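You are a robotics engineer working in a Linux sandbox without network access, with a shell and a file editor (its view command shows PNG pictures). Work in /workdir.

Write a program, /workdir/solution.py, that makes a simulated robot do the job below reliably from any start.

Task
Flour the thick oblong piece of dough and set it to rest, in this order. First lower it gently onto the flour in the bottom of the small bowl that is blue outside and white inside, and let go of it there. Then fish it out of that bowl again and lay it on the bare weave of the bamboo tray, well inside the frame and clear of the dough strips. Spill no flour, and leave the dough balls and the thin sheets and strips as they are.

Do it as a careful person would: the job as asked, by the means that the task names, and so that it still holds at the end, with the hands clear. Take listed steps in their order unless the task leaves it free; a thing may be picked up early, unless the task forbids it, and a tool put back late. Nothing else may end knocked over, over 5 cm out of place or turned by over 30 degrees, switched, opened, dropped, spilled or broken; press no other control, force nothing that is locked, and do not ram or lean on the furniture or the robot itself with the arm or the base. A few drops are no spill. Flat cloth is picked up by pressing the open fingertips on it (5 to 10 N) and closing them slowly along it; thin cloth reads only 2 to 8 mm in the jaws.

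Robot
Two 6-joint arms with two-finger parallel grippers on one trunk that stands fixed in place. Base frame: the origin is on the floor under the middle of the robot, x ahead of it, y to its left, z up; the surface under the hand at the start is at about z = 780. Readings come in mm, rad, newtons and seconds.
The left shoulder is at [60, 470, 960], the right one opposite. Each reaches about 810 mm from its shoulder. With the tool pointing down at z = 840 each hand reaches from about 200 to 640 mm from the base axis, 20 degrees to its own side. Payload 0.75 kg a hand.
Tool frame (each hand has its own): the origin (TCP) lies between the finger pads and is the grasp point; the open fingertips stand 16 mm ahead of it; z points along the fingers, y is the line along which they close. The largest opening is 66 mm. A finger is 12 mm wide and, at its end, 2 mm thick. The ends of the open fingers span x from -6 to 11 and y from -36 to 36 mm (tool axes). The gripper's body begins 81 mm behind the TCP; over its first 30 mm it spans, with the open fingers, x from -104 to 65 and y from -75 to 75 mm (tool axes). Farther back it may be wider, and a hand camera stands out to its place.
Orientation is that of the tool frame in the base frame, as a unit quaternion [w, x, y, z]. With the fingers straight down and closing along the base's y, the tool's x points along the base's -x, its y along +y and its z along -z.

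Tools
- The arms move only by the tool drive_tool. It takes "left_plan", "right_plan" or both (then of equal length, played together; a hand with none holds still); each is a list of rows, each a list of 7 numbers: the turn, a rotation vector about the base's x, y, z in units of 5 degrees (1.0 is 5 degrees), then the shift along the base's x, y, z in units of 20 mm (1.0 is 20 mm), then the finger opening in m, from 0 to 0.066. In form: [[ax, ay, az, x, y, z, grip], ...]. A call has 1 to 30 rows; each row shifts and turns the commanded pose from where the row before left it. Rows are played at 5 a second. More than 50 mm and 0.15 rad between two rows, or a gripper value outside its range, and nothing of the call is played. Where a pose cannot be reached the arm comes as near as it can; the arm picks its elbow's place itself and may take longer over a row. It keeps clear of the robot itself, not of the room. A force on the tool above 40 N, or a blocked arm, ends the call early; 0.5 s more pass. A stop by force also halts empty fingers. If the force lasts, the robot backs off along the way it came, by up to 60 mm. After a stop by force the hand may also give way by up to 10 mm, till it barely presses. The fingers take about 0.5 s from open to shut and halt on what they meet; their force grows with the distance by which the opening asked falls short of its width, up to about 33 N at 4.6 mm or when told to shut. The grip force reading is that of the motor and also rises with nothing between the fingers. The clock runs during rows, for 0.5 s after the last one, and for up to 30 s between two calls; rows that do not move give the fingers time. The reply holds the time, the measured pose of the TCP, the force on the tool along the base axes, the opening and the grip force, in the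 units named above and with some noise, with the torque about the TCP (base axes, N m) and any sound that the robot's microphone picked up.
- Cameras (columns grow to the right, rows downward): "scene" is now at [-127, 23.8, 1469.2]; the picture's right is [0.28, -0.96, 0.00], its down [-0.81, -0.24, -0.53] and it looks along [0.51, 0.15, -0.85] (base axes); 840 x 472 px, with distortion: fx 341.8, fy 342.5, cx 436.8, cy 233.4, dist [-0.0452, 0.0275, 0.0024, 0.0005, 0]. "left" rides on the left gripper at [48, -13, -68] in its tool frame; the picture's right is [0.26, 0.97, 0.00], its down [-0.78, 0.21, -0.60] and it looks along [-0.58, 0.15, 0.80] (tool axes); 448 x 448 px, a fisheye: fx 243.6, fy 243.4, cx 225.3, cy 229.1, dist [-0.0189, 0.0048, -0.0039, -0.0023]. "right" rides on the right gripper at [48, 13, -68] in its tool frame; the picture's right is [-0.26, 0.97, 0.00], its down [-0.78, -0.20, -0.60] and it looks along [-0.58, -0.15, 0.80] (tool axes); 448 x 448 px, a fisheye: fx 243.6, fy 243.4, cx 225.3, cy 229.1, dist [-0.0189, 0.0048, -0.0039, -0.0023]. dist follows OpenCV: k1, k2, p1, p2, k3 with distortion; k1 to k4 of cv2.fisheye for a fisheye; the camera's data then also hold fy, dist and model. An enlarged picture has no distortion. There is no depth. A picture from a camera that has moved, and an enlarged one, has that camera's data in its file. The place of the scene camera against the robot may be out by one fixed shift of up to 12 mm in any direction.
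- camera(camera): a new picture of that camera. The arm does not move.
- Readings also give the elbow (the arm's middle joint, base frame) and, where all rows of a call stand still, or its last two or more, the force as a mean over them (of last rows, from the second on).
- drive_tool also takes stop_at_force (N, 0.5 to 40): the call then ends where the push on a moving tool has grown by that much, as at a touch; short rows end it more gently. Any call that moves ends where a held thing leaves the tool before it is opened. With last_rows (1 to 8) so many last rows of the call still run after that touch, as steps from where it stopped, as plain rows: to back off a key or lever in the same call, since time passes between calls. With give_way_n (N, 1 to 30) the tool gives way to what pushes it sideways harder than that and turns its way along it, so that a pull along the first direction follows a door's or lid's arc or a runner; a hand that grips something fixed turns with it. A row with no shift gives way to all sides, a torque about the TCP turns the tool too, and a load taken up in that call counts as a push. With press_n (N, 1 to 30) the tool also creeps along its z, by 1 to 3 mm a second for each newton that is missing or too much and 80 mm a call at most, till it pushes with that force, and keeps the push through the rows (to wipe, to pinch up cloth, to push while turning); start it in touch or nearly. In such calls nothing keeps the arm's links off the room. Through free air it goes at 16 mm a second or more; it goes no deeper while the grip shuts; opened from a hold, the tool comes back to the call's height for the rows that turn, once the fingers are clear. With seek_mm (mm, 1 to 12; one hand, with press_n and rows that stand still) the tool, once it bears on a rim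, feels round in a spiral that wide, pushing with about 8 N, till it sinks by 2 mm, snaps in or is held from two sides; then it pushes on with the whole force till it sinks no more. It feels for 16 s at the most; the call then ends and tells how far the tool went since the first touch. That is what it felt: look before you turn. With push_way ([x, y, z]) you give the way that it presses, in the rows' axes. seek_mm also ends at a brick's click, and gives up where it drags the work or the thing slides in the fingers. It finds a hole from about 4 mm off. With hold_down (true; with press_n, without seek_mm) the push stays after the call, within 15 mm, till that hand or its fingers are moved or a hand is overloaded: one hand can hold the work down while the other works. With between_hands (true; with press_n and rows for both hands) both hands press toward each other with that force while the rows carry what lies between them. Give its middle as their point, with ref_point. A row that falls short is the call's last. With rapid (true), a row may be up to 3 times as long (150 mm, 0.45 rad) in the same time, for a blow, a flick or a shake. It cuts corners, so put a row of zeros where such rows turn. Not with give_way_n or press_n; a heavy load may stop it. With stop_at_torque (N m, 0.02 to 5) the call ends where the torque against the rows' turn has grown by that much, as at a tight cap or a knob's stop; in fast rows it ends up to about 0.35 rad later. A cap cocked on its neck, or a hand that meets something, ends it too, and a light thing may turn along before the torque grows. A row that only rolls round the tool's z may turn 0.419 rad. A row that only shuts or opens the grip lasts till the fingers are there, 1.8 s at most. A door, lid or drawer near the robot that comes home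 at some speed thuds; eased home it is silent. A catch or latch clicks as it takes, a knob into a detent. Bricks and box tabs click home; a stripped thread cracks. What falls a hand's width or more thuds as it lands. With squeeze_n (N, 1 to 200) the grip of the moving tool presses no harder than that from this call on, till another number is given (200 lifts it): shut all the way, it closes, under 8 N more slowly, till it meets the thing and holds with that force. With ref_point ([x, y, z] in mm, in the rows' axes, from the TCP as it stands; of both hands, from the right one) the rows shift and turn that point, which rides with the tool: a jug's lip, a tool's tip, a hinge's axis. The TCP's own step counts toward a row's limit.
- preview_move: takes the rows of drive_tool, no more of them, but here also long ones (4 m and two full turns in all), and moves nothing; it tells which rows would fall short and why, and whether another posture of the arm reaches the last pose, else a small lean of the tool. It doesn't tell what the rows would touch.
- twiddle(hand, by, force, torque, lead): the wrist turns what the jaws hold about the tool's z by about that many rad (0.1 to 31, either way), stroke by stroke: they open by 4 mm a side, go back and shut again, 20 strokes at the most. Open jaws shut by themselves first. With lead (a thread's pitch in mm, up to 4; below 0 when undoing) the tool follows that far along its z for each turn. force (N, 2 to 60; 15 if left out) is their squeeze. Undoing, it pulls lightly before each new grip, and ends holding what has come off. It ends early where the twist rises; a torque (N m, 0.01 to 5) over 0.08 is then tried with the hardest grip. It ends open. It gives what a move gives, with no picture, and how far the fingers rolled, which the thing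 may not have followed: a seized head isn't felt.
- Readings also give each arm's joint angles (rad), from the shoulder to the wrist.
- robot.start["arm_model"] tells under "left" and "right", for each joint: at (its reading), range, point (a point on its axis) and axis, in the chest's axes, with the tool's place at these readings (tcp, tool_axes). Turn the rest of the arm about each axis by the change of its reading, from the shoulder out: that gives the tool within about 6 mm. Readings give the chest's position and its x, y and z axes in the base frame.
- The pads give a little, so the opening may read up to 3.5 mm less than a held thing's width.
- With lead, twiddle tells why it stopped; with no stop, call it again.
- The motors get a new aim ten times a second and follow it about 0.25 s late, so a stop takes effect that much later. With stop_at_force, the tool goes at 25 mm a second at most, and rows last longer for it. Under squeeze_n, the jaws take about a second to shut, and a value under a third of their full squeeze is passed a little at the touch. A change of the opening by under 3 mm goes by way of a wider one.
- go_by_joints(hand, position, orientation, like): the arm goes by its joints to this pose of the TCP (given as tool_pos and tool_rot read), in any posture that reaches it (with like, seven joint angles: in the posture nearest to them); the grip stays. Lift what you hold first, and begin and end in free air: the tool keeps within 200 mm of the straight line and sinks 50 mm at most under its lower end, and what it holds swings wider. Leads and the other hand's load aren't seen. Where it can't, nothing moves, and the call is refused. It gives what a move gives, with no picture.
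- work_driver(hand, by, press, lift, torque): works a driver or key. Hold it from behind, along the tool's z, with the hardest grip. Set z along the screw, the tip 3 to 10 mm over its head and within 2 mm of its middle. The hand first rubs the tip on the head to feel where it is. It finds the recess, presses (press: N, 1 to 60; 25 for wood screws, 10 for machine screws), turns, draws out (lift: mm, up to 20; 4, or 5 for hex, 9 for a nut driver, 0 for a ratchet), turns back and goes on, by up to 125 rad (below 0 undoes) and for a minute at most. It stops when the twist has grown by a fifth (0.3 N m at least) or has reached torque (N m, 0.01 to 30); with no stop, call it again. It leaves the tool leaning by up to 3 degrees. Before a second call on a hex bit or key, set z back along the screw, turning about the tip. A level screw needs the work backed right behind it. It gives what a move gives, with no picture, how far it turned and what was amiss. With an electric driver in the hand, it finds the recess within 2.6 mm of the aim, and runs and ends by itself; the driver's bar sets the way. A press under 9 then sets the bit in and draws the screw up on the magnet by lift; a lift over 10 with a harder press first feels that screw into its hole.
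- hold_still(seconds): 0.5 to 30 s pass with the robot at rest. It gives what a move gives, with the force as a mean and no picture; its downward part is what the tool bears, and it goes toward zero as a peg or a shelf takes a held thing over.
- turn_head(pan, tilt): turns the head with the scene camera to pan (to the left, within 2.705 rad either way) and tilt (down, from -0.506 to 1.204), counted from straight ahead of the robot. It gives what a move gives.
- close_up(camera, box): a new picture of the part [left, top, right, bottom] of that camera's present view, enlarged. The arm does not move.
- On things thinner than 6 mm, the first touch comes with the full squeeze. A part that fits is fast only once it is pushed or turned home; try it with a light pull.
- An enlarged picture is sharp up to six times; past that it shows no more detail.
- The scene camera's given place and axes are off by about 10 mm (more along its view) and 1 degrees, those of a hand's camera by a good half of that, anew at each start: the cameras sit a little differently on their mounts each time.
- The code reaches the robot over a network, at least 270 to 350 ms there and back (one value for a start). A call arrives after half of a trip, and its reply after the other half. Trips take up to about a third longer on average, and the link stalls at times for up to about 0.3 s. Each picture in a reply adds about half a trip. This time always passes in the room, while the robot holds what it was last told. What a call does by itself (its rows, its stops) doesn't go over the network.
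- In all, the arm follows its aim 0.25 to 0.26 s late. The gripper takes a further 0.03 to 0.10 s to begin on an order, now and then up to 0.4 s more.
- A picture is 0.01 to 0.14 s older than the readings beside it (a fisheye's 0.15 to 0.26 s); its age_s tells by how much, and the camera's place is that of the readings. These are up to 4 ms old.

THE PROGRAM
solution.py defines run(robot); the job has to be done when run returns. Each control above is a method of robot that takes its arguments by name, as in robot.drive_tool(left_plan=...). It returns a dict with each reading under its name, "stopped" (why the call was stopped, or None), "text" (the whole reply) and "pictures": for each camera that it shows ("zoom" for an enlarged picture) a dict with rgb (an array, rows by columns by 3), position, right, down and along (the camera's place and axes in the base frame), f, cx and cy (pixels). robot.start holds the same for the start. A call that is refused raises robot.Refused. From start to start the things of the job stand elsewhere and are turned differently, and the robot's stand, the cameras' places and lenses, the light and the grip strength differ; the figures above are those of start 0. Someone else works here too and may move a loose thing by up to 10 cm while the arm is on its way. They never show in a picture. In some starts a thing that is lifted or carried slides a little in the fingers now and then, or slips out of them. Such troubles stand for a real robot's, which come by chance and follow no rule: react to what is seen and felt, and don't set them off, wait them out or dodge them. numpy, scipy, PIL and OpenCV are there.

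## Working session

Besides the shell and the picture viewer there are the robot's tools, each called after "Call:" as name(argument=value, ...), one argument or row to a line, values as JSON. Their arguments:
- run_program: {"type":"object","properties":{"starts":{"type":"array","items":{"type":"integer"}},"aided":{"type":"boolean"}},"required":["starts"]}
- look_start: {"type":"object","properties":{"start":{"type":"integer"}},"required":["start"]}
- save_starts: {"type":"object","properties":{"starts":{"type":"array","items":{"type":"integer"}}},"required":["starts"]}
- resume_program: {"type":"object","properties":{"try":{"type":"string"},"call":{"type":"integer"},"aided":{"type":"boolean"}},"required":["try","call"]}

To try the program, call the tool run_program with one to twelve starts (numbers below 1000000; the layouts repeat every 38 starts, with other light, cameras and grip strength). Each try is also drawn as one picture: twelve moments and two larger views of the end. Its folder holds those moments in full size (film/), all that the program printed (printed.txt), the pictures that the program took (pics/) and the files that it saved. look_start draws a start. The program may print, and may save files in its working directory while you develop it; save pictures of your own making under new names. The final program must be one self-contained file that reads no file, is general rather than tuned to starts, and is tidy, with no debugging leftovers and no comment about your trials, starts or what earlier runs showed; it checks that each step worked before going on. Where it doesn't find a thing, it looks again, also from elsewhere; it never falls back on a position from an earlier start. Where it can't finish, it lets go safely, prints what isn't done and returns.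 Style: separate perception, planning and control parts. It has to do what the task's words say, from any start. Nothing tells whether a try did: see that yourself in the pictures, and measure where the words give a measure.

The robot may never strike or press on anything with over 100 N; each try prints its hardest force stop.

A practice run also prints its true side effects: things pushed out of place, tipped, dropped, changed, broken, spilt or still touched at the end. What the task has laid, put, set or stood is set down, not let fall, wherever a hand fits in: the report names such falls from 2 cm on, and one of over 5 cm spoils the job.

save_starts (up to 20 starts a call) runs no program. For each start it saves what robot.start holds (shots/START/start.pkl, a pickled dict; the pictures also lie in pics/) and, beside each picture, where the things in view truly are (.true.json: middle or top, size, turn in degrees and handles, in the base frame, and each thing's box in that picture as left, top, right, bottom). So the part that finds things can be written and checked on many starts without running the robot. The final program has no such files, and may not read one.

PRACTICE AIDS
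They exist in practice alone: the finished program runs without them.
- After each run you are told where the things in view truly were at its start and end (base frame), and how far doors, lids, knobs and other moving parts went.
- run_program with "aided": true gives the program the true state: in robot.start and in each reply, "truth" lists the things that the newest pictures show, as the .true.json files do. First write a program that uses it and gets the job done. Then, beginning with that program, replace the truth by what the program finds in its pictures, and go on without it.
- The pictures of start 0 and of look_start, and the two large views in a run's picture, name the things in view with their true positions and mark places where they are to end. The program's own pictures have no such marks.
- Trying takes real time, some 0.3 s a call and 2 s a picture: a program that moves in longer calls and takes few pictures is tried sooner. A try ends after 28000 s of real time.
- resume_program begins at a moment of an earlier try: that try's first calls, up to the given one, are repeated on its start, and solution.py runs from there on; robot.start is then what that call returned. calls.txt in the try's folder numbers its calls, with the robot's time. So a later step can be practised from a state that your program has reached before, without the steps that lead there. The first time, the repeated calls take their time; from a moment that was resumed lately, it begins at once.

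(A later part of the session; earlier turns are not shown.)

```bash
cd /workdir; ls; ls runs | tail -30; grep -H -E "Looking|Not done|Traceback" runs/165_*/printed.txt; wc -l src/*
```

```text
dev
pics
runs
shots
solution.py
src
start0
158_start1059
158_start1060
158_start1061
158_start1062
158_start1063
158_start1064
158_start1065
158_start1066
158_start1067
158_start1068
158_start1069
158_start1070
159_start1070
160_start1064
161_start1059
162_start1070
163_start1064
164_start1059
165_start1059
165_start1064
165_start1070
165_start1078
165_start1083
165_start1088
165_start1089
165_start1097
165_start1101
165_start1102
165_start1105
165_start1108
runs/165_start1070/printed.txt:Looking again, since the bowl's rim does not show alike from all sides.
  141 src/a_head.py
  196 src/b_cam.py
   98 src/c_bowl.py
  142 src/d_dough.py
   27 src/e_scene.py
  131 src/f_plan.py
  304 src/g_arm.py
  212 src/h_skills.py
  137 src/i_job.py
 1388 total
```

```bash
cd /workdir; cat src/g_arm.py src/h_skills.py
```

```text
# ======================================================================
# Control: the arms and the head
# ======================================================================

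class Link:
    """The robot with its newest readings."""

    def __init__(self, robot):
        self.robot = robot
        self.readings = robot.start

    def call(self, name, **arguments):
        try:
            reply = getattr(self.robot, name)(**arguments)
        except self.robot.Refused as refusal:
            raise Trouble(f"{name} was refused: {refusal}") from refusal
        if "left_tool_pos" in reply:
            self.readings = reply
        return reply

    def picture(self, camera, box=None):
        if box is None:
            return self.call("camera", camera=camera)["pictures"][camera]
        return self.call("close_up", camera=camera, box=box)["pictures"]["zoom"]


class Arm:
    """Brings the fingertips to true poses, allowing for the play that friction gives the joints."""

    PLAY = np.array([0.006, 0.042, 0.018, 0.009, 0.011, 0.006]) / 2
    ROW_SHIFT = 45.0
    ROW_TURN = 0.14
    MOST_LEAN = np.radians(45.0)
    FULL_SQUEEZE = 200.0     # N
    HOLDING_SQUEEZE = 2.0
    CLOSING_SQUEEZE = 4.0
    FIRM_HOLD = 1.3          # a thin fold that is held with less may work loose
    NECK_GAP = 8.6           # here the jaws meet a fold that has been held before
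    PINCH_GAP = 4.5          # jaws that get closer than this with no force are empty
    LEAST_STEP = 3.1         # the jaws do not follow smaller steps
    JAW_STEP = 3.6           # a row

    def __init__(self, link, side):
        self.link, self.side = link, side
        self.kinematics = Kinematics(link.readings, side)
        self.shoulder = self.kinematics.shoulder
        self.camera = HandCamera(link.readings["pictures"][side], *self._read_tcp())
        self.error = HandError(self.shoulder)
        self.calibrated = False
        self.lead = np.zeros(6)          # how far each joint's aim is ahead of it, within its play
        self.asked_gap = self.sent_gap = FULL_GAP
        self.asked_squeeze = self.sent_squeeze = self.FULL_SQUEEZE
        self.holding = False
        self.parked = False

    def _reading(self, name):
        return np.array(self.link.readings[f"{self.side}_{name}"], float)

    def _read_tcp(self):
        return self._reading("tool_pos"), Rotation.from_quat(np.roll(self._reading("tool_rot"), -1)).as_matrix()

    def _joints(self):
        return self.kinematics.inverse(*self._read_tcp(), self._reading("joint angles")[self.kinematics.used])

    @property
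    def pose(self):
        tcp, axes = self._read_tcp()
        return self.error.to_true(tcp + axes @ TIPS, axes)

    @property
    def tips(self):
        return self.pose[0]

    @property
    def gap(self):
        return float(np.clip(self._reading("finger_gap"), 0.0, FULL_GAP))

    @property
    def slack(self):
        """Whether the jaws have closed as far as asked and press on nothing."""
        return self.gap < self.asked_gap + 2 and self._reading("finger_force") < 0.45

    def spare_reach(self, tips, axes):
        return self.kinematics.spare_reach(*self.error.to_read(tips, axes))

    def shoot(self, box=None):
        return Shot(self.link.picture(self.side, box), self.gap, self.holding)

    def view(self, shot, error=None):
        pose = (error or self.error).to_true(*self.camera.read_pose(shot.picture))
        view = View(shot.picture, self.camera.pose(*pose))
        view.clear = self.camera.clear_pixels(view, shot.gap, shot.loaded)
        return view

    def _path(self, tips, axes, step):
        """TCP poses, as they should read, along a straight line; the wrist rolls within its range."""
        ends = []
        for place, turn in (self.pose, (tips, axes)):
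            heading, tilt = split_axes(turn)
            middle = bearing(place - self.shoulder) + np.pi
            ends.append(np.r_[place, tilt, middle + wrap(heading - middle)])
        change = ends[1] - ends[0]
        count = int(max(np.linalg.norm(change[:3]) / step, np.linalg.norm(change[3:]) / 0.1)) + 1
        for state in np.linspace(*ends, count + 1)[1:]:
            place, turn = self.error.to_read(state[:3], rotation(state[3:6]) @ tool_axes(state[6]))
            turn = self.kinematics.lean_out(place, turn)
            yield place - turn @ TIPS, turn

    def _rows(self, shift, turn=np.zeros(3)):
        count = int(max(np.linalg.norm(shift) / self.ROW_SHIFT, np.linalg.norm(turn) / self.ROW_TURN)) + 1
        return [np.r_[np.degrees(turn) / 5, shift / 20] / count] * count

    def _with_jaws(self, rows):
        """The rows with an opening that goes slowly to the asked one, and more rows where that takes longer."""
        count = max(1, int(abs(self.asked_gap - self.sent_gap) / self.JAW_STEP))
        rows = rows + [np.zeros(6)] * (count - len(rows))
        gaps = np.interp(np.arange(len(rows)) + 1, [0, count], [self.sent_gap, self.asked_gap])
        return np.c_[rows, gaps / 1000].tolist()

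    def _is_harmless(self, stop):
        """Dough that yields is reported as having left the jaws, and a stretched arm's friction as a level force."""
        stretched = self.spare_reach(*self.pose) < 15 and abs(self._reading("force")[2]) < 15
        return "left the tool" in stop or ("force" in stop and stretched)

    def _drive(self, rows):
        """Plays the rows. False if they were cut short with nothing amiss."""
        rows, jaw_range = self._with_jaws(rows), sorted((self.sent_gap, self.asked_gap))
        unchanged = (self.sent_gap, self.sent_squeeze) == (self.asked_gap, self.asked_squeeze)
        options = {} if unchanged else {"squeeze_n": self.asked_squeeze}
        self.sent_gap, self.sent_squeeze, self.parked = self.asked_gap, self.asked_squeeze, False
        for first in range(0, len(rows), 30):
            plan = {f"{self.side}_plan": rows[first:first + 30]}
            stop = self.link.call("drive_tool", **plan, **options)["stopped"]
            if stop:
                self.link.call("hold_still", seconds=0.5)
                self.lead, self.sent_gap = np.zeros(6), np.clip(self.gap, *jaw_range)
            if stop and not self._is_harmless(stop):
                raise Trouble(f"the {self.side} arm {stop}")
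            tightened = self.holding and self._tighten_if_slack()
            if stop or tightened:
                return False
        return True

    def _tighten_if_slack(self):
        if self.slack:
            self.link.call("hold_still", seconds=0.5)
        if not self.slack:
            return False
        if self.asked_gap < self.PINCH_GAP:
            self.holding = False
            raise Lost(f"the {self.side} hand has lost the dough")
        self.asked_gap -= self.LEAST_STEP
        self._drive([np.zeros(6)] * 4)
        return True

    def _go(self, tips, axes, step):
        kinematics = self.kinematics
        (tcp, turn), joints = self._read_tcp(), self._joints()
        lead, run, rows = self.lead, np.zeros(6), []
        ahead = kinematics.forward(joints)[2] @ lead
        rest = joints
        for next_tcp, next_turn in self._path(tips, axes, step):
            joints = kinematics.inverse(next_tcp, next_turn, joints)
            change = np.where(np.abs(joints - rest) > 0.0008 + 0.1 * self.PLAY, joints - rest, 0.0)
            rest = rest + change
            run = np.where(change * run < 0, 0.0, run) + change
            lead = np.where(change != 0, np.sign(change) * self.PLAY, lead)
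            next_ahead = kinematics.forward(joints)[2] @ lead
            extra = next_ahead - ahead
            rows += self._rows(next_tcp - tcp + extra[:3],
                               rotation_vector(next_turn @ turn.T) + extra[3:] / kinematics.LEVER)
            tcp, turn, ahead = next_tcp, next_turn, next_ahead
        if not self._drive(rows):
            return False
        short = joints - self._joints()
        dragged = np.abs(run) > np.abs(short) + 0.002
        self.lead = np.where(dragged, lead, np.clip(lead + short, -self.PLAY, self.PLAY))
        return True

    def move(self, tips, axes, step=30.0):
        """Goes straight to a pose, by about `step` a row, leaning out where the arm is too short."""
        if -self.kinematics.lean_out(tips, axes)[2, 2] < np.cos(self.MOST_LEAN):
            raise Trouble(f"the place is too far for the {self.side} hand")
        if not any(self._go(tips, axes, step) for _ in range(3)) or np.linalg.norm(self.tips - tips) > 45:
            raise Trouble(f"the {self.side} hand did not get to its place")

    def rise(self, z, step=15.0):
        tips, axes = self.pose
        if tips[2] < z - 3:
            self.move(at_height(tips, z), axes, step)

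    def _work_jaws(self, gap):
        self.asked_gap = gap
        if not any(self._drive([]) or abs(self.gap - gap) < 3 for _ in range(4)):
            raise Trouble(f"the {self.side} hand's jaws do not move")

    def _squeeze(self, gap):
        """Follows the yielding dough towards the gap. Returns the force of the hold.

        The jaws follow by jerks, so the squeeze is eased before the dough leaves the ground.
        """
        self.asked_gap, self.holding, forces = gap, True, []
        for squeeze in (self.CLOSING_SQUEEZE, self.CLOSING_SQUEEZE, self.HOLDING_SQUEEZE):
            self.asked_squeeze = squeeze
            self._drive([])
            forces.append(self._reading("finger_force"))
        return np.mean(forces[1:])

    def grip(self, sliding_gap, holding_gap):
        """Slides the fingers together, which raises a fold, and holds that."""
        self._work_jaws(sliding_gap)
        self._squeeze(holding_gap)

    def pinch(self):
        """Closes on a standing fold by steps, so as not to jolt it, and more closely if the hold is weak."""
        for steps in (2, 1, 0):
            self._work_jaws(self.NECK_GAP + steps * self.JAW_STEP)
        if self._squeeze(self.PINCH_GAP) < self.FIRM_HOLD:
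            self._squeeze(self.PINCH_GAP - self.LEAST_STEP)

    def let_go(self, gap):
        self.holding, self.sent_gap, self.asked_squeeze = False, self.gap, self.FULL_SQUEEZE
        self._work_jaws(gap)
        if self.gap < gap / 2:
            raise Trouble(f"the {self.side} hand did not open")

    def _relax(self):
        """Takes each joint's aim back to where the joint is, so that the hand neither creeps nor presses."""
        ahead = self.kinematics.forward(self._joints())[2] @ self.lead
        self.lead = np.zeros(6)
        self._drive(self._rows(-ahead[:3], -ahead[3:] / self.kinematics.LEVER))

    def ease_down(self, z, lowest):
        """Sinks to just above z, then by small steps till the fingertips rest lightly on something.

        Returns whether they did so above the lowest level.
        """
        self.sink(self.tips[2] - z - 3)
        pressed = max(0.0, self.tips[2] - z - 4)
        while pressed < 2.5:
            aim = self.tips[2] - 2.0
            if aim < lowest - 1:
                return False
            self.sink(2.0)
            short = self.tips[2] - aim
            pressed = pressed + short if short > 1.0 else 0.0
        self.sink(-pressed)
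        self._relax()
        return True

    def sink_to(self, z):
        """Sinks by small steps to z, unless something bears the hand before."""
        allowed = self.tips[2] - z + 7
        while self.tips[2] > z + 1 and allowed > 0:
            depth = min(4.0, self.tips[2] - z)
            self.sink(depth)
            allowed -= depth
        self._relax()

    def sink(self, depth):
        """Lowers the aim straight down, which leaves the joints' play as it is."""
        count = int(abs(depth) / 4) + 1
        self._drive(self._rows(-depth / count * UP) * count)

    def park(self):
        """Up and aside, out of the head camera's sight of the table."""
        if not self.parked:
            self.rise(RIM_Z + 60)
            place = self.shoulder + [240.0, 90.0 * np.sign(self.shoulder[1]), 80.0]
            self.move(place, tool_axes(np.pi), 40.0)
            self.parked = True


class Head:
    """The head camera. Its aim is trued on a thing whose place a hand has measured."""

    POSES = ((0.1, 0.85), (-0.1, 0.95), (0.3, 0.8))
    WORK_AREA = ((200, 0), (260, -330), (500, -420), (260, 330), (520, 740), (1000, 400))

    def __init__(self, link):
        self.link = link
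        self.poses = cycle(self.POSES)
        self.box = None
        self.correction = np.eye(3)

    def look_elsewhere(self):
        pan, tilt = next(self.poses)
        self.link.call("turn_head", pan=pan, tilt=tilt)
        self.box = View(self.link.picture("scene")).box_around(at_height(self.WORK_AREA, TABLE_Z))

    def shoot(self):
        if self.box is None:
            self.look_elsewhere()
        return self.link.picture("scene", self.box)

    def view(self, picture):
        position, axes = camera_pose(picture)
        return View(picture, (position, self.correction @ axes))

    def true_up(self, view, seen, measured):
        a, b = ((point - view.position) / np.linalg.norm(point - view.position) for point in (seen, measured))
        self.correction = rotation(np.cross(a, b)) @ self.correction


# ======================================================================
# Control: what a hand does
# ======================================================================

CARRY_Z = RIM_Z + 26.0
BOWL_GAP = 38.0          # jaws opened this far stay clear of the bowl's wall
FOLD_GAP = 14.0          # jaws closed this far have raised a fold, whose sides are about to meet
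HOLDING_GAP = 8.2        # a fold that is squeezed much thinner than this stirs up the flour
FOLD_WIDTH = 38.0        # a dough that looks narrower than this stands in a fold


def look_for(arm, name, find):
    """What `find` makes out in the hand's view; at need the hand rises and looks again."""
    for z in (0.0, CARRY_Z + 30, CARRY_Z + 100):
        arm.rise(z)
        found = find(arm.view(arm.shoot()))
        if found is not None:
            return found
    raise Trouble(f"the {arm.side} hand does not see the {name}")


def see_bowl(arm, near):
    return look_for(arm, "bowl", lambda view: find_rim(view, near)).middle


def sight_rim(arm, shot, near, errors):
    """The rim in a shot, under that error of the hand which shows it best, or None."""
    found = [(find_rim(view, near), view) for view in (arm.view(shot, error) for error in errors)]
    rim, view = max(found, key=lambda item: len(item[0].points) if item[0] else 0)
    return rim and Sighting(shot.picture, (rim.points - view.position) @ view.axes, rim.middle)


def fit_hand(arm, shots, bowl, errors):
    """The hand's error and the bowl's middle that suit the shots."""
    arm.camera.calibrate(shots)
    for least in (2, 3, 3):
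        sightings = list(filter(None, (sight_rim(arm, shot, bowl, errors) for shot in shots)))
        if len(sightings) < least:
            raise Trouble(f"the {arm.side} hand does not see the bowl's rim well enough")
        error, bowl, misfit = fit_hand_error(arm.camera, arm.shoulder, sightings, bowl)
        errors = [error]
    if misfit > 1.8:
        raise Trouble("the bowl's rim does not show alike from all sides")
    return error, bowl


def calibrate(arm, bowl, z):
    """Finds the true mount of the camera and the true tilt and height of the hand. Returns the bowl's place.

    The hand looks at the bowl's rim from four places above z, and follows a bowl that is found elsewhere.
    """
    guesses = [HandError(arm.shoulder, (roll, pitch, 0.0, 0.0)) for roll in (0, -4, 4) for pitch in (0, -4, 4, -8, 8)]
    shots = []
    for back, side, height, gap in ((50, 30, 85, 44), (40, -25, 45, 22), (45, 0, 28, 66), (15, 0, 24, 36)):
        arm.asked_gap = gap
        for _ in range(2):
            aimed_at, yaw = bowl, outward_yaw(arm, bowl)
            place = bowl - back * direction(yaw) + side * direction(yaw + np.pi / 2)
            arm.move(at_height(place, z + height), tool_axes(yaw + np.pi))
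            shot = arm.shoot()
            sighting = sight_rim(arm, shot, bowl, guesses)
            bowl = sighting.middle if sighting else bowl
            if np.linalg.norm(bowl - aimed_at) < 50:
                break
        shots.append(shot)
    arm.error, bowl = fit_hand(arm, shots, bowl, guesses)
    arm.calibrated = True
    arm.rise(CARRY_Z + 20)
    return bowl


def sight_weave(arm, scene, site):
    """A site on the tray as the empty hand's camera finds it, or else as the head's less exact one did."""
    arm.asked_gap = FULL_GAP
    arm.move(at_height(site.place, CARRY_Z + 50), posture(arm, site, outward_yaw(arm, site.place))[0])
    with suppress(Trouble):
        return site._replace(place=look_for(arm, "weave", lambda view: find_spot(view, scene.view, site.place)))
    return site


def see_dough(arm, site, radius):
    """The dough near a site, by the hand's camera."""
    def on_open_ground(view):
        top = TopView(view, site.place, radius + 50, site.z + 5, (view.position[2] - site.z) / 220)
        return find_dough(top, 0.33, [site.place], radius)

    def in_bowl(view):
        """An enlarged picture is exposed for the white bowl, which glares in a plain one."""
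        rim = find_rim(view, site.place)
        if rim is None:
            return None
        bottom = at_height(rim.middle + 58.0 * direction(np.arange(12) * np.pi / 6).T, BOWL_Z)
        close = arm.view(arm.shoot(view.box_around(bottom)))
        return find_dough_in_bowl(close, rim.middle) or find_dough_in_bowl(view, rim.middle)

    return look_for(arm, "dough", in_bowl if site.in_bowl else on_open_ground)


def hover(arm, site, yaw):
    """Takes the open hand high over a site and returns the dough that it sees there."""
    arm.asked_gap = BOWL_GAP if site.in_bowl else FULL_GAP
    arm.move(at_height(site.place, CARRY_Z + 30), posture(arm, site, yaw)[0])
    return see_dough(arm, site, 150.0)


def approach_dough(arm, site, yaw):
    """Comes down over the dough by stages, looking anew at each."""
    grasp = plan_grasp(hover(arm, site, yaw), site.crease)
    for z in (CARRY_Z,) if site.in_bowl else (CARRY_Z, site.z + 50, site.z + 30):
        site = site._replace(place=grasp.place)
        arm.move(at_height(site.place, z), posture(arm, site, grasp.yaw)[0], 10.0)
        grasp = plan_grasp(see_dough(arm, site, 50.0), site.crease)
        if np.linalg.norm(grasp.place - site.place) > 20:
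            raise Trouble("the dough is no longer where it was")
    return grasp, posture(arm, site._replace(place=grasp.place), grasp.yaw)[0]


def come_down(arm, place, z, axes, anew):
    """The joints' play leaves the hand a little off its place; coming down anew mends that."""
    if anew:
        arm.move(at_height(place, z + 15), axes, 5.0)
    arm.move(at_height(place, z), axes, 5.0)


def straddle(arm, site, grasp, axes):
    """Centres the open jaws just above the dough."""
    spare = (arm.asked_gap - grasp.width) / 2
    leeway = 1.3 if site.in_bowl else np.clip(0.6 * spare, 1.6, 3.0)
    for anew in (False, True, True, True):
        come_down(arm, grasp.place, site.z + 15, axes, anew)
        if spare < 4 and not site.in_bowl:
            outline = see_dough(arm, site._replace(place=grasp.place), 25.0).outline
            grasp = centred_grasp(outline, grasp.place, grasp.yaw, 14.0)
        if abs((arm.tips[:2] - grasp.place) @ direction(grasp.yaw + np.pi / 2)) < leeway:
            break


def touch_down(arm, z):
    if not arm.ease_down(z, z - 20):
        raise Trouble("the fingertips did not meet the surface")


def pick(arm, site, yaw, misses, floured):
    """Takes the dough across its middle and lifts it.

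    A flat dough is pushed together into a fold; a fold that already stands is only squeezed, and more
    closely once it has been in the bowl, since each hold leaves it thinner. In the bowl the fingers stay
    above the flour and close slowly right on the fold, since a dough that is dragged through the flour
    flicks it out. Each miss lets them go deeper.
    """
    grasp, axes = approach_dough(arm, site, yaw)
    arm.asked_gap = float(np.clip(grasp.width + 14, BOWL_GAP, FULL_GAP))
    if site.in_bowl:
        arm.move(at_height(grasp.place, RIM_Z - 8), axes, 8.0)
    straddle(arm, site, grasp, axes)
    standing = grasp.width < FOLD_WIDTH
    if site.in_bowl:
        arm.sink_to(site.z - 3 * (1 + min(misses, 2)))
    elif standing and not misses:
        arm.sink_to(site.z + 2)
    else:
        touch_down(arm, site.z)
    if site.in_bowl or (standing and floured):
        arm.pinch()
    elif standing:
        arm.grip(FOLD_GAP - 3, HOLDING_GAP - 1.2)
    else:
        arm.grip(FOLD_GAP, HOLDING_GAP)
    arm.move(at_height(arm.tips, site.z + 42), axes, 7.0)
    arm.rise(CARRY_Z, 12.0)


def carry(arm, via, site, yaw):
    arm.move(at_height(via, CARRY_Z), tool_axes(outward_yaw(arm, via) + np.pi), 25.0)
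    arm.move(at_height(site.place, CARRY_Z), posture(arm, site, yaw)[0], 25.0)


def lower_into_bowl(arm, site, yaw):
    """Lowers the held dough onto the flour and lets go. Returns the site as the hand found it."""
    for z in (CARRY_Z - 4, RIM_Z + 10, RIM_Z - 15):
        for _ in range(4):
            site = site._replace(place=see_bowl(arm, site.place))
            axes, lean = posture(arm, site, yaw)
            if lean > BOWL_LEAN + LEAN_SLACK:
                raise Trouble(f"the bowl is too far for the {arm.side} hand")
            if np.linalg.norm(arm.tips[:2] - site.place) < 12:
                break
            arm.rise(CARRY_Z)
            arm.move(at_height(site.place, CARRY_Z), axes, 15.0)
        else:
            raise Trouble("the hand did not get over the middle of the bowl")
        arm.move(at_height(site.place, z), axes, 8.0)
    for anew in (False, True, True):
        come_down(arm, site.place, site.z + 13, axes, anew)
        if np.linalg.norm(arm.tips[:2] - site.place) < 3.5:
            break
    arm.sink_to(site.z)
    tips, axes = arm.pose
    arm.let_go(BOWL_GAP)
    return site._replace(crease=Crease(tips[:2] - site.place, split_axes(axes)[0]))


def set_down(arm, site, yaw):
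    """Leaves the held dough at the site under the hand. Returns where that was."""
    if site.in_bowl:
        return lower_into_bowl(arm, site, yaw)
    arm.move(at_height(site.place, site.z + 24), posture(arm, site, yaw)[0], 10.0)
    arm.sink_to(site.z + (8 if site.z == WEAVE_Z else 4))
    arm.let_go(FULL_GAP)
    return site
```

```bash
cd /workdir; cat src/a_head.py src/f_plan.py src/i_job.py
```

```text
"""Flour the thick piece of dough in the small bowl and lay it on the bamboo tray.

Lengths are in mm and angles in rad, in the robot's base frame, unless noted.
"""
from collections import namedtuple
from contextlib import suppress
from itertools import cycle

import cv2
import numpy as np
from scipy import ndimage
from scipy.optimize import least_squares, minimize
from scipy.spatial.transform import Rotation

UP = np.array([0.0, 0.0, 1.0])
TIPS = np.array([0.0, 0.0, 16.0])    # between the fingertips, in the tool's axes
FULL_GAP = 66.0                      # widest opening of the jaws

TABLE_Z = 780.0
TABLE_FRONT = np.array([330.0, 0.0])  # the part of the table between the arms
RIM_Z = TABLE_Z + 68.0               # the small bowl
RIM_RADIUS = 74.0
BOWL_Z = TABLE_Z + 23.0              # fingertips this high stay out of the flour that the dough rests on
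WEAVE_Z = TABLE_Z + 9.0              # the tray
DOUGH_THICKNESS = 9.0
DOUGH_RADIUS = 49.0                  # from its middle to its corners


class Trouble(Exception):
    """A step did not work; the job looks again and goes on from what it sees."""


class Lost(Trouble):
    """The jaws are empty where they should hold the dough."""


# ======================================================================
# Geometry
# ======================================================================

def rotation(vector):
    return cv2.Rodrigues(np.asarray(vector, float))[0]


def rotation_vector(matrix):
    return cv2.Rodrigues(matrix)[0].ravel()


def wrap(angle, period=2 * np.pi):
    return (angle + period / 2) % period - period / 2


def direction(angle):
    return np.array([np.cos(angle), np.sin(angle)])


def bearing(vector):
    return float(np.arctan2(vector[1], vector[0]))


def at_height(xy, z):
    xy = np.asarray(xy, float)[..., :2]
    return np.concatenate([xy, np.full(xy.shape[:-1] + (1,), float(z))], -1)


def grid(centre, half, step):
    xs, ys = (np.arange(-h, h + 1, step) for h in np.broadcast_to(half, 2))
    return np.stack(np.meshgrid(xs, ys), -1).reshape(-1, 2) + centre


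def tool_axes(heading, lean=0.0):
    """Fingers down, the tool's x along the heading, and the fingers leaning towards it."""
    return rotation(UP * heading) @ np.diag([1.0, -1.0, -1.0]) @ rotation([0.0, lean, 0.0])


def split_axes(axes):
    """Heading and tilt (a level rotation vector) of a tool that points roughly down."""
    axis = np.cross(-UP, axes[:, 2])
    size = np.linalg.norm(axis)
    tilt = axis * np.arctan2(size, -axes[2, 2]) / max(size, 1e-9)
    return bearing(rotation(-tilt) @ axes[:, 0]), tilt


class Kinematics:
    """One arm's six moving joints, from robot.start["arm_model"]."""

    LEVER = 200.0        # weighs angles against lengths
    RESERVE = 20.0       # the arm stays this much short of full stretch

    def __init__(self, start, side):
        model = start["arm_model"][side]
        chest = np.array(start["chest position"], float)
        axes = np.array(model["axis"], float)
        self.used = np.flatnonzero(np.linalg.norm(axes, axis=1) > 0.5)
        self.axes = axes[self.used] / np.linalg.norm(axes[self.used], axis=1, keepdims=True)
        self.points = np.array(model["point"], float)[self.used] + chest
        self.home = np.array(model["at"], float)[self.used]
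        self.limits = np.array(model["range"], float)[self.used]
        self.home_tcp = np.array(model["tcp"], float) + chest
        self.home_axes = Rotation.from_matrix(np.array(model["tool_axes"]).T).as_matrix()
        self.shoulder, elbow, wrist = self.points[[1, 2, 4]]
        self.reach = np.linalg.norm(elbow - self.shoulder) + np.linalg.norm(wrist - elbow) - self.RESERVE
        self.hand_length = np.linalg.norm(self.home_tcp - wrist) + TIPS[2]

    def spare_reach(self, tips, axes):
        return self.reach - np.linalg.norm(tips - self.hand_length * axes[:, 2] - self.shoulder)

    def lean_out(self, tips, axes):
        """The axes, leant away from the shoulder just so far that the fingertips get to their place."""
        pivot = np.cross(tips - self.shoulder, UP)
        step = rotation(0.002 * pivot / np.linalg.norm(pivot))
        for _ in range(400):
            if self.spare_reach(tips, axes) >= 0:
                break
            axes = step @ axes
        return axes

    def forward(self, joints):
        """TCP, tool axes and Jacobian."""
        turn, shift, axes, points = np.eye(3), np.zeros(3), [], []
        for axis, point, angle in zip(self.axes, self.points, joints - self.home):
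            axes.append(turn @ axis)
            points.append(turn @ point + shift)
            step = rotation(axis * angle)
            shift = shift + turn @ (point - step @ point)
            turn = turn @ step
        tcp = turn @ self.home_tcp + shift
        axes = np.array(axes)
        jacobian = np.vstack([np.cross(axes, tcp - np.array(points)).T, axes.T * self.LEVER])
        return tcp, turn @ self.home_axes, jacobian

    def inverse(self, tcp, axes, seed):
        joints = np.array(seed, float)
        for _ in range(40):
            now_tcp, now_axes, jacobian = self.forward(joints)
            miss = np.r_[tcp - now_tcp, self.LEVER * rotation_vector(axes @ now_axes.T)]
            if np.linalg.norm(miss) < 0.05:
                break
            step = np.linalg.solve(jacobian.T @ jacobian + 20 * np.eye(6), jacobian.T @ miss)
            joints = np.clip(joints + step / max(1.0, np.abs(step).max() / 0.3), *self.limits.T)
        return joints


# ======================================================================
# Planning
# ======================================================================

Grasp = namedtuple("Grasp", "place yaw width")
Site = namedtuple("Site", "place z in_bowl crease", defaults=[None])
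Crease = namedtuple("Crease", "offset yaw")      # the line where the jaws let go, from the middle of the bowl

OPEN_LEAN = np.radians(30.0)     # the most that the fingers lean on open ground
BOWL_LEAN = np.radians(20.0)     # and in the bowl, where more would bring the hand onto the rim
LEAN_SLACK = np.radians(6.0)     # allowed on top where a close look moves the goal
CREASE_WIDTH = 24.0              # the most that the fold spreads at the fingertips' level once it is let go


def site_at(scene, place):
    if np.linalg.norm(place - scene.bowl) < 50:
        return Site(scene.bowl, BOWL_Z, True)
    on_tray = depth_inside(cv2.convexHull(np.float32(scene.weave)), [place])[0] > 0
    return Site(place, WEAVE_Z if on_tray else TABLE_Z, False)


def posture(arm, site, yaw):
    """Axes and least lean of a hand whose level jaws close across the yaw."""
    tips = at_height(site.place, site.z)
    middle = outward_yaw(arm, site.place) + np.pi
    heading = middle + wrap(yaw - middle, np.pi)
    for lean in np.radians(np.arange(0.0, 45.0, 0.5)):
        axes = tool_axes(heading, -lean)
        if arm.spare_reach(tips, axes) >= 0:
            break
    return axes, lean


def outward_yaw(arm, place):
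    return bearing(place - arm.shoulder[:2])


def lean_at(arm, site, yaw=None):
    return posture(arm, site, outward_yaw(arm, site.place) if yaw is None else yaw)[1]


def can_work_at(arm, site, yaw=None):
    return lean_at(arm, site, yaw) <= (BOWL_LEAN if site.in_bowl else OPEN_LEAN)


def yaw_for(arms, site):
    """The way to lay the dough so that each of the arms that can work there does so with little lean."""
    arms = [arm for arm in arms if can_work_at(arm, site)] or arms[:1]

    def cost(yaw):
        turns = [wrap(yaw - outward_yaw(arm, site.place), np.pi) for arm in arms]
        return max(lean_at(arm, site, yaw) for arm in arms) + 0.02 * np.sum(np.square(turns))

    return min(np.radians(np.arange(0.0, 180.0, 5.0)), key=cost)


def span_across(outline, place, yaw, band):
    """The dough's two edges along the closing line, within a band about that line."""
    along, across = ((outline - place) @ np.array([direction(yaw), direction(yaw + np.pi / 2)]).T).T
    across = across[np.abs(along) < band]
    return (across.min(), across.max()) if len(across) else (-FULL_GAP, FULL_GAP)


def centred_grasp(outline, place, yaw, band):
    low, high = span_across(outline, place, yaw, band)
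    return Grasp(place + direction(yaw + np.pi / 2) * (low + high) / 2, yaw, high - low)


def plan_grasp(dough, crease=None):
    """Across the dough where it is narrowest near its middle; in a bowl, always across its length."""
    outline, bowl = dough
    middle = middle_of(outline)
    yaws = np.radians(np.arange(0.0, 180.0, 2.0))
    if bowl is not None:
        moments = cv2.moments(cv2.convexHull((outline - middle).astype(np.float32)))
        yaws = [bearing((moments["mu20"] - moments["mu02"], 2 * moments["mu11"])) / 2]
    grasps = [centred_grasp(outline, middle + shift * direction(yaw), yaw, 8.0)
              for yaw in yaws for shift in np.arange(-12.0, 12.1, 2.0)]
    best = min(grasps, key=lambda grasp: grasp.width + 0.03 * np.sum((grasp.place - middle) ** 2))
    return best if crease is None else onto_crease(best, bowl, crease)


def onto_crease(grasp, bowl, crease):
    """The grasp moved to where the jaws let go, which is more exact, unless the dough has shifted since."""
    across = direction(crease.yaw + np.pi / 2)
    shift = (bowl + crease.offset - grasp.place) @ across
    if abs(shift) > 8 or abs(wrap(grasp.yaw - crease.yaw, np.pi)) > 0.25:
        return grasp
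    return Grasp(grasp.place + shift * across, crease.yaw, min(grasp.width, CREASE_WIDTH))


def overreach(arm, places):
    return np.maximum(0.0, np.linalg.norm(places - arm.shoulder[:2], axis=-1) - arm.kinematics.reach + 10)


def tray_site(arms, weave):
    """A place on the bare weave, far from the frame and the strips and in easy reach."""
    places = grid(middle_of(weave), 220.0, 8.0)
    room = depth_inside(weave, places)
    strain = np.min([overreach(arm, places) for arm in arms], axis=0)
    score = np.minimum(room, 90 + 0.4 * (room - 90)) - 0.004 * strain ** 2
    return Site(places[np.argmax(score)], WEAVE_Z, False)


def relay_site(arms, scene, dough):
    """Bare table where one hand can leave the dough for the other."""
    places = grid(TABLE_FRONT + (50.0, 0.0), (70.0, 200.0), 8.0)
    room = lookup(scene.free_room(dough), scene.top.pixel(places)[None])[0]
    room = np.minimum(room, np.linalg.norm(places - scene.bowl, axis=1) - RIM_RADIUS - 15)
    score = np.minimum(room, 75 + 0.1 * (room - 75)) - sum(0.002 * overreach(arm, places) ** 2 for arm in arms)
    return Site(places[np.argmax(score)], TABLE_Z, False)


def detour(scene, start, goal):
    """A point to pass on the way, so that the load stays over the table and the tray."""
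    top = scene.top
    free = bare_table(top) | (np.linalg.norm(top.xy - start, axis=-1) < DOUGH_RADIUS + 10)
    free |= ndimage.distance_transform_edt(~top.mask(scene.weave)) * top.step < 50
    sight = at_height(scene.bowl, RIM_Z) - scene.view.position
    behind_bowl = scene.bowl + sight[:2] * (TABLE_Z - RIM_Z) / sight[2]
    free |= np.linalg.norm(top.xy - behind_bowl, axis=-1) < RIM_RADIUS + 22
    room = ndimage.distance_transform_edt(free) * top.step
    points = grid((start + goal) / 2, np.abs(goal - start) / 2, 15.0)
    cost = 0.0
    for end in (start, goal):
        leg = np.linspace(end, points, 20)
        crowding = np.maximum(0.0, 1 - lookup(room, top.pixel(leg)) / 90).mean(0)
        cost = cost + np.linalg.norm(points - end, axis=1) * (1 + 4 * crowding)
    return points[np.argmin(cost)]


# ======================================================================
# The job
# ======================================================================

class Job:
    """Works in rounds: each clears the view, looks at the table and takes the job one stage on."""

    ROUNDS = 16

    def __init__(self, robot):
        link = Link(robot)
        self.arms = [Arm(link, side) for side in ("left", "right")]
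        self.head = Head(link)
        self.floured = False
        self.troubles = 0            # rounds that ended in trouble
        self.misses = 0              # grips in a row that came up empty
        self.taken_from = None       # the site and the yaw of the newest pick
        self.left_at = None          # where the dough was set down, unless it has been lifted since
        self.last_place = None       # where a hand last had it
        self.measured_bowl = None    # the bowl's place as a hand has just seen it

    def stand_back(self):
        """Puts a held dough back where it was taken and parks both arms."""
        for arm in self.arms:
            if arm.holding:
                site, yaw = self.taken_from
                arm.rise(CARRY_Z + 20)
                arm.move(at_height(site.place, CARRY_Z + 20), posture(arm, site, yaw)[0], 25.0)
                self.set_down(arm, site, yaw)
            elif min(arm.gap, arm.asked_gap) < 20:
                arm.let_go(max(arm.gap, BOWL_GAP))
            arm.park()

    def survey(self):
        picture = self.head.shoot()
        scene = Scene(self.head.view(picture))
        measured, self.measured_bowl = self.measured_bowl, None
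        if scene.complete and measured is not None and np.linalg.norm(scene.bowl - measured) < 70:
            self.head.true_up(scene.view, at_height(scene.bowl, RIM_Z), at_height(measured, RIM_Z))
            scene = Scene(self.head.view(picture))
        if not scene.complete:
            self.head.look_elsewhere()
            raise Trouble("the bowl and the tray are not both in sight")
        return scene

    def search_by_hand(self, scene):
        """The dough as a hand sees it, looking where the dough last was."""
        place, self.last_place = self.last_place, None
        if place is None:
            self.head.look_elsewhere()
            raise Trouble("the dough is not in sight")
        site = site_at(scene, place)
        arm = min(self.arms, key=lambda arm: (not arm.calibrated, lean_at(arm, site)))
        dough = hover(arm, site, outward_yaw(arm, site.place))
        arm.park()
        return dough

    def set_down(self, arm, site, yaw):
        self.left_at = set_down(arm, site, yaw)
        if site.in_bowl:
            self.measured_bowl = self.left_at.place
        arm.rise(CARRY_Z, 8.0)

    def pick(self, arm, site, yaw):
        self.taken_from = site, yaw
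        try:
            pick(arm, site, yaw, self.misses, self.floured)
        except Lost:
            self.misses += 1
            raise
        self.misses, self.left_at = 0, None

    def transfer(self, arm, scene, source, yaw, goal):
        to_tray = goal.z == WEAVE_Z
        if to_tray:
            goal = sight_weave(arm, scene, goal)
        try:
            self.pick(arm, source, yaw)
            yaw = yaw_for(sorted(self.arms, key=lambda other: other is not arm), goal)
            carry(arm, detour(scene, source.place, goal.place), goal, yaw)
            if to_tray and not lies_as_before(scene.view, self.head.view(self.head.shoot()), scene.weave):
                raise Trouble("the tray has been moved")
            self.set_down(arm, goal, yaw)
        finally:
            self.last_place = arm.tips[:2]

    def advance(self):
        """One round. True once the dough lies where it should."""
        self.stand_back()
        scene = self.survey()
        in_scene = scene.dough(np.array([arm.shoulder for arm in self.arms]), self.last_place)
        dough = in_scene or self.search_by_hand(scene)
        source, yaw = site_at(scene, middle_of(dough.outline)), plan_grasp(dough).yaw
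        was_set_down = self.left_at is not None and self.left_at.z == source.z
        if was_set_down and source.in_bowl:
            self.floured, source = True, source._replace(crease=self.left_at.crease)
        if self.floured and was_set_down and in_scene and depth_inside(scene.weave, dough.outline).min() > 20:
            return True
        goal = tray_site(self.arms, scene.weave) if self.floured else site_at(scene, scene.bowl)
        able = [arm for arm in self.arms if can_work_at(arm, source, yaw)]
        if not able:
            raise Trouble("the dough lies out of reach")
        arm = min(able, key=lambda arm: (not can_work_at(arm, goal), lean_at(arm, source, yaw)))
        if not arm.calibrated:
            self.measured_bowl = calibrate(arm, scene.bowl, RIM_Z + 10 * (self.troubles % 3))
        elif can_work_at(arm, goal):
            self.transfer(arm, scene, source, yaw, goal)
        else:
            self.transfer(arm, scene, source, yaw, relay_site(self.arms, scene, source.place))
        return False

    def give_up(self):
        for arm in self.arms:
            with suppress(Trouble):
                if arm.holding:
                    arm.ease_down(arm.tips[2] - 20, TABLE_Z)
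                    arm.let_go(BOWL_GAP)
                arm.park()
        print("Not done: the dough is " + ("floured, but not" if self.floured else "neither floured nor")
              + " seen to rest well inside the tray.")

    def run(self):
        for _ in range(self.ROUNDS):
            try:
                if self.advance():
                    print("Done: the floured dough rests on the tray's bare weave.")
                    return
            except Trouble as trouble:
                self.troubles += 1
                print(f"Looking again, since {trouble}.")
        self.give_up()


def run(robot):
    Job(robot).run()
```

```bash
cd /workdir/dev; cat hf.py; echo ----; cat seq.py; echo ----; cat pz.py; echo ----; cat lg.py; echo ---; cat peek.py; echo; cat build.sh; python hf.py 165; python seq.py 165; python pz.py 165
```

```text
from lib import *
for a in sys.argv[1:]:
  for d in sorted(glob.glob(f'/workdir/runs/{a}*')):
    r=d.split('/')[-1]; L=log(r); out=[]; cur=[]; h=None
    for i,(n,k,rep) in enumerate(L):
        if n!='drive_tool': continue
        h='left' if 'left_plan' in k else 'right'; P=np.array(k[h+'_plan']); g=P[-1][6]*1000
        if g<8.4:
            if np.abs(P[:,:6]).sum()>0: cur.append((rep[h+'_finger_gap'],rep[h+'_finger_force'],g))
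        elif cur: out.append(np.array(cur)); cur=[]
    print(r[-3:],' | '.join(f'{c[0,2]:.1f}: {c[0,0]:.1f}>{c[-1,0]:.1f} F{np.median(c[:,1]):.1f}/{c[:,1].min():.1f}' for c in out))
----
import sys,glob,pickle
for a in sys.argv[1:]:
  for d in sorted(glob.glob(f'/workdir/runs/{a}_*')):
    L=pickle.load(open(d+'/log.pkl','rb')); out=[]; side=None; n0=0
    for i,(n,k,r) in enumerate(L):
        if n=='drive_tool':
            s='left' if 'left_plan' in k else 'right'; P=k[s+'_plan']; g=P[-1][6]*1000
            if abs(g-8.6)<.01 and len(P)==1: side=s; out.append(f'#{i}'); n0=0
            elif g>8.7: side=None
            mv=any(abs(x)>0 for row in P for x in row[:6])
        else: mv=False
        if side and side+'_finger_gap' in r:
            n0+=mv
            if n0<=5: out.append(('m' if mv else '')+f"{r[side+'_finger_gap']}/{r[side+'_finger_force']}"+('!' if r['stopped'] else ''))
    print(d[-3:],' '.join(out))
----
import sys,glob,re,numpy as np
for a in sys.argv[1:]:
  for d in sorted(glob.glob(f'/workdir/runs/{a}_*')):
    T=open(d+'/printed.txt').read().split('\n'); out=[]; last=None; dz=None
    for i,l in enumerate(T):
        m=re.search(r'fit_hand_error \[[^]]*\] (\S+)',l)
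        if m: dz=m[1]
        m=re.search(r'(sink|pinch|grip_by_steps|grip|let_go) \[[^]]*\] \[([^]]*)\] F \[([^]]*)\] gap (\S+) (\S+)',l)
        if m:
            p=np.array(m[2].split(),float)
            if m[1]=='sink': last=p
            elif 794<p[2]<812 and p[0]<480: out.append(f'{m[1][:3]} {last[2]:.1f}>{p[2]:.1f}'+(f' g{m[4]}/{m[5]}' if m[1]!='let_go' else '')+f' dz{dz}')
        if 'lost' in l: out.append('LOST')
    print(d[-12:],' | '.join(out))
----
import pickle,sys
L=pickle.load(open(f'/workdir/runs/{sys.argv[1]}/log.pkl','rb')); h=sys.argv[4]
for i in range(int(sys.argv[2]),int(sys.argv[3])):
    n,k,r=L[i]
    kk={a:(len(b),b[0][-1],b[-1][-1]) if 'plan' in a else b for a,b in k.items()}
    print(i,n,kk,r.get('t'),r.get(h+'_tool_pos'),r.get(h+'_finger_gap'),r.get(h+'_finger_force'),r.get('stopped'))
---
import numpy as np
def run(robot):
    r=robot.start
    if 'left_tool_pos' not in r: r=robot.hold_still(seconds=0.5)
    h=min(('left','right'),key=lambda s:r[s+'_tool_pos'][2])
    p=robot.camera(camera=h)
    print(h,r[h+'_tool_pos'],r[h+'_finger_gap'],r[h+'_finger_force'],r.get('stopped'),[np.round(np.array(t['centre'])-r[h+'_tool_pos']).tolist() for t in p.get('truth',[]) if t['name'].startswith('flatt')],[l for l in r['text'].split('\n') if 'sound' in l or 'hear' in l])

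#!/bin/bash
cd /workdir
if [ "$1" = final ]; then cat src/*.py > solution.py; else cat src/*.py dev/wrap.py > solution.py; fi
python -c "import ast;ast.parse(open('/workdir/solution.py').read())" && wc -l solution.py
059 8.2: 9.1>8.5 F1.8/1.3 | 7.0: 8.2>8.4 F2.2/1.4 | 4.5: 4.6>4.9 F1.9/1.4
064 8.2: 8.4>8.4 F2.5/1.5 | 7.0: 7.5>7.4 F2.4/1.9 | 4.5: 4.8>4.9 F2.9/2.2
070 8.2: 8.9>8.8 F2.1/1.6 | 7.0: 7.1>6.8 F3.0/2.2 | 4.5: 5.5>5.6 F2.9/2.3
078 8.2: 9.4>9.0 F2.1/1.8 | 4.5: 4.6>4.7 F1.9/1.4 | 4.5: 4.9>5.0 F2.0/1.6
083 8.2: 8.6>8.6 F1.9/1.8 | 4.5: 5.3>5.1 F3.0/2.4 | 4.5: 5.2>5.6 F2.5/2.0
088 8.2: 7.4>7.3 F2.7/2.2 | 7.0: 6.7>6.7 F1.8/1.2 | 4.5: 4.7>4.9 F1.7/1.2
089 8.2: 8.7>8.8 F0.9/0.3 | 7.0: 6.5>6.5 F2.4/1.9 | 4.5: 4.7>4.8 F1.5/1.0
097 8.2: 7.7>7.7 F1.1/0.4 | 3.9: 5.3>5.3 F2.5/1.9 | 4.5: 4.9>4.9 F1.9/1.0
101 8.2: 8.5>8.4 F1.6/1.2 | 7.0: 7.2>6.8 F2.5/1.8 | 4.5: 4.9>4.9 F2.0/1.4
102 8.2: 7.5>7.4 F2.6/2.1 | 7.0: 7.1>7.0 F2.3/1.8 | 4.5: 5.4>5.6 F2.9/2.7
105 8.2: 9.2>9.1 F2.1/1.7 | 7.0: 7.5>7.5 F0.7/0.5 | 4.5: 4.1>4.1 F2.8/2.4
108 8.2: 10.1>10.1 F2.0/1.6 | 7.0: 8.3>8.2 F2.3/1.7 | 4.5: 4.7>4.9 F2.6/1.8
059 #125 11.5/0.1 5.5/5.1 5.5/4.1 5.7/1.1! 4.5/2.0 m4.6/1.8 m4.6/1.6 m4.6/1.8 m4.6/2.3 m4.5/1.5
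064 #126 8.8/1.4 5.8/1.4! 4.8/3.3 4.8/2.5 4.8/3.2 m4.8/2.2 m4.8/2.7 m4.8/2.9 m4.8/2.6 m4.8/2.6
070 #135 8.5/1.7 5.6/3.2 5.6/3.0 5.5/2.7 m5.5/2.3 m5.5/2.9 m5.5/3.3 m5.5/3.4 m5.5/2.9
078 #91 8.8/0.0 1.7/20.6 4.7/1.8 4.6/1.9 m4.6/1.7 m4.6/1.5 m4.6/2.2 m4.6/1.5 m4.6/2.0 #129 8.5/0.2 5.2/1.1! 4.8/1.5 4.9/2.0 4.9/1.9 m4.9/2.0 m4.9/1.6 m4.9/1.9 m5.0/2.1 m5.0/2.0
083 #74 7.8/2.8 5.4/4.1! 5.3/2.5 5.3/2.9 5.3/3.2 m5.3/3.6 m5.3/3.0 m5.3/2.9 m5.0/3.0 m5.0/2.4 #127 8.8/1.4 5.2/2.9 5.2/3.0 5.2/3.1 m5.2/2.4 m5.2/2.5 m5.3/2.5 m5.3/2.4 m5.3/2.0
088 #127 9.1/0.4 5.4/1.2! 4.7/2.0 4.7/1.6 4.7/2.0 m4.7/1.6 m4.8/1.2 m4.9/2.4 m4.9/1.9! 4.9/2.0 m4.9/1.3
089 #125 9.4/0.2 1.8/24.6 4.7/1.2 4.7/1.5 m4.7/1.1 m4.8/1.6 m4.8/1.7 m4.8/1.9 m4.8/1.3
097 #128 9.3/0.0 4.9/1.2 4.9/1.5 4.9/1.7 m4.9/2.1 m4.9/1.8 m4.9/1.0 m4.9/1.8 m4.9/1.8
101 #123 9.4/0.0 4.7/5.1 5.1/1.3! 1.0/23.5 4.9/1.5 m4.9/1.6 m4.6/2.0 m4.6/2.0 m4.6/2.1! 4.5/1.5 m4.5/1.9
102 #126 7.5/2.4 5.4/3.0 5.4/3.0 5.4/3.3 m5.4/2.7 m5.4/2.7 m5.4/3.3 m5.4/3.0 m5.2/2.7
105 #122 8.3/0.3 5.3/1.0! 4.5/2.3 4.1/2.7 4.1/2.8 m4.1/3.3 m4.1/2.9 m4.1/2.8 m4.1/2.5 m4.1/2.8
108 #124 9.4/0.0 2.9/21.1 4.7/2.9 4.7/2.7 m4.7/2.7 m4.7/1.8 m4.9/2.0 m4.9/2.3 m4.9/2.5
65_start1059 let 803.1>802.9 dz3.2 | pin 800.1>800.5 g4.5/2.0 dz3.2
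65_start1064 let 803.0>803.0 dz1.5 | pin 799.4>800.4 g4.8/3.2 dz1.5
65_start1070 let 803.9>804.0 dz1.0 | pin 799.8>801.0 g5.5/2.7 dz1.0
65_start1078 let 803.0>803.0 dz0.6 | pin 799.5>801.5 g4.6/1.9 dz-1.0
65_start1083 let 803.6>804.6 dz-0.1 | pin 800.3>802.4 g5.3/3.2 dz-0.1
65_start1088 let 802.4>802.5 dz0.8 | pin 800.1>800.4 g4.7/2.0 dz0.8
65_start1089 let 803.2>803.0 dz-0.2 | pin 800.4>801.6 g4.7/1.5 dz-0.2
65_start1097 let 803.9>805.3 dz1.8 | pin 800.1>801.2 g4.9/1.7 dz1.8
65_start1101 let 803.2>803.8 dz1.7 | pin 799.7>801.9 g4.9/1.5 dz1.7
65_start1102 let 803.5>803.0 dz1.9 | pin 799.0>800.3 g5.4/3.3 dz1.9
65_start1105 let 803.2>803.5 dz-0.2 | pin 800.1>801.1 g4.1/2.8 dz-0.2
65_start1108 let 803.8>803.8 dz1.5 | pin 799.8>800.4 g4.7/2.7 dz1.5
```

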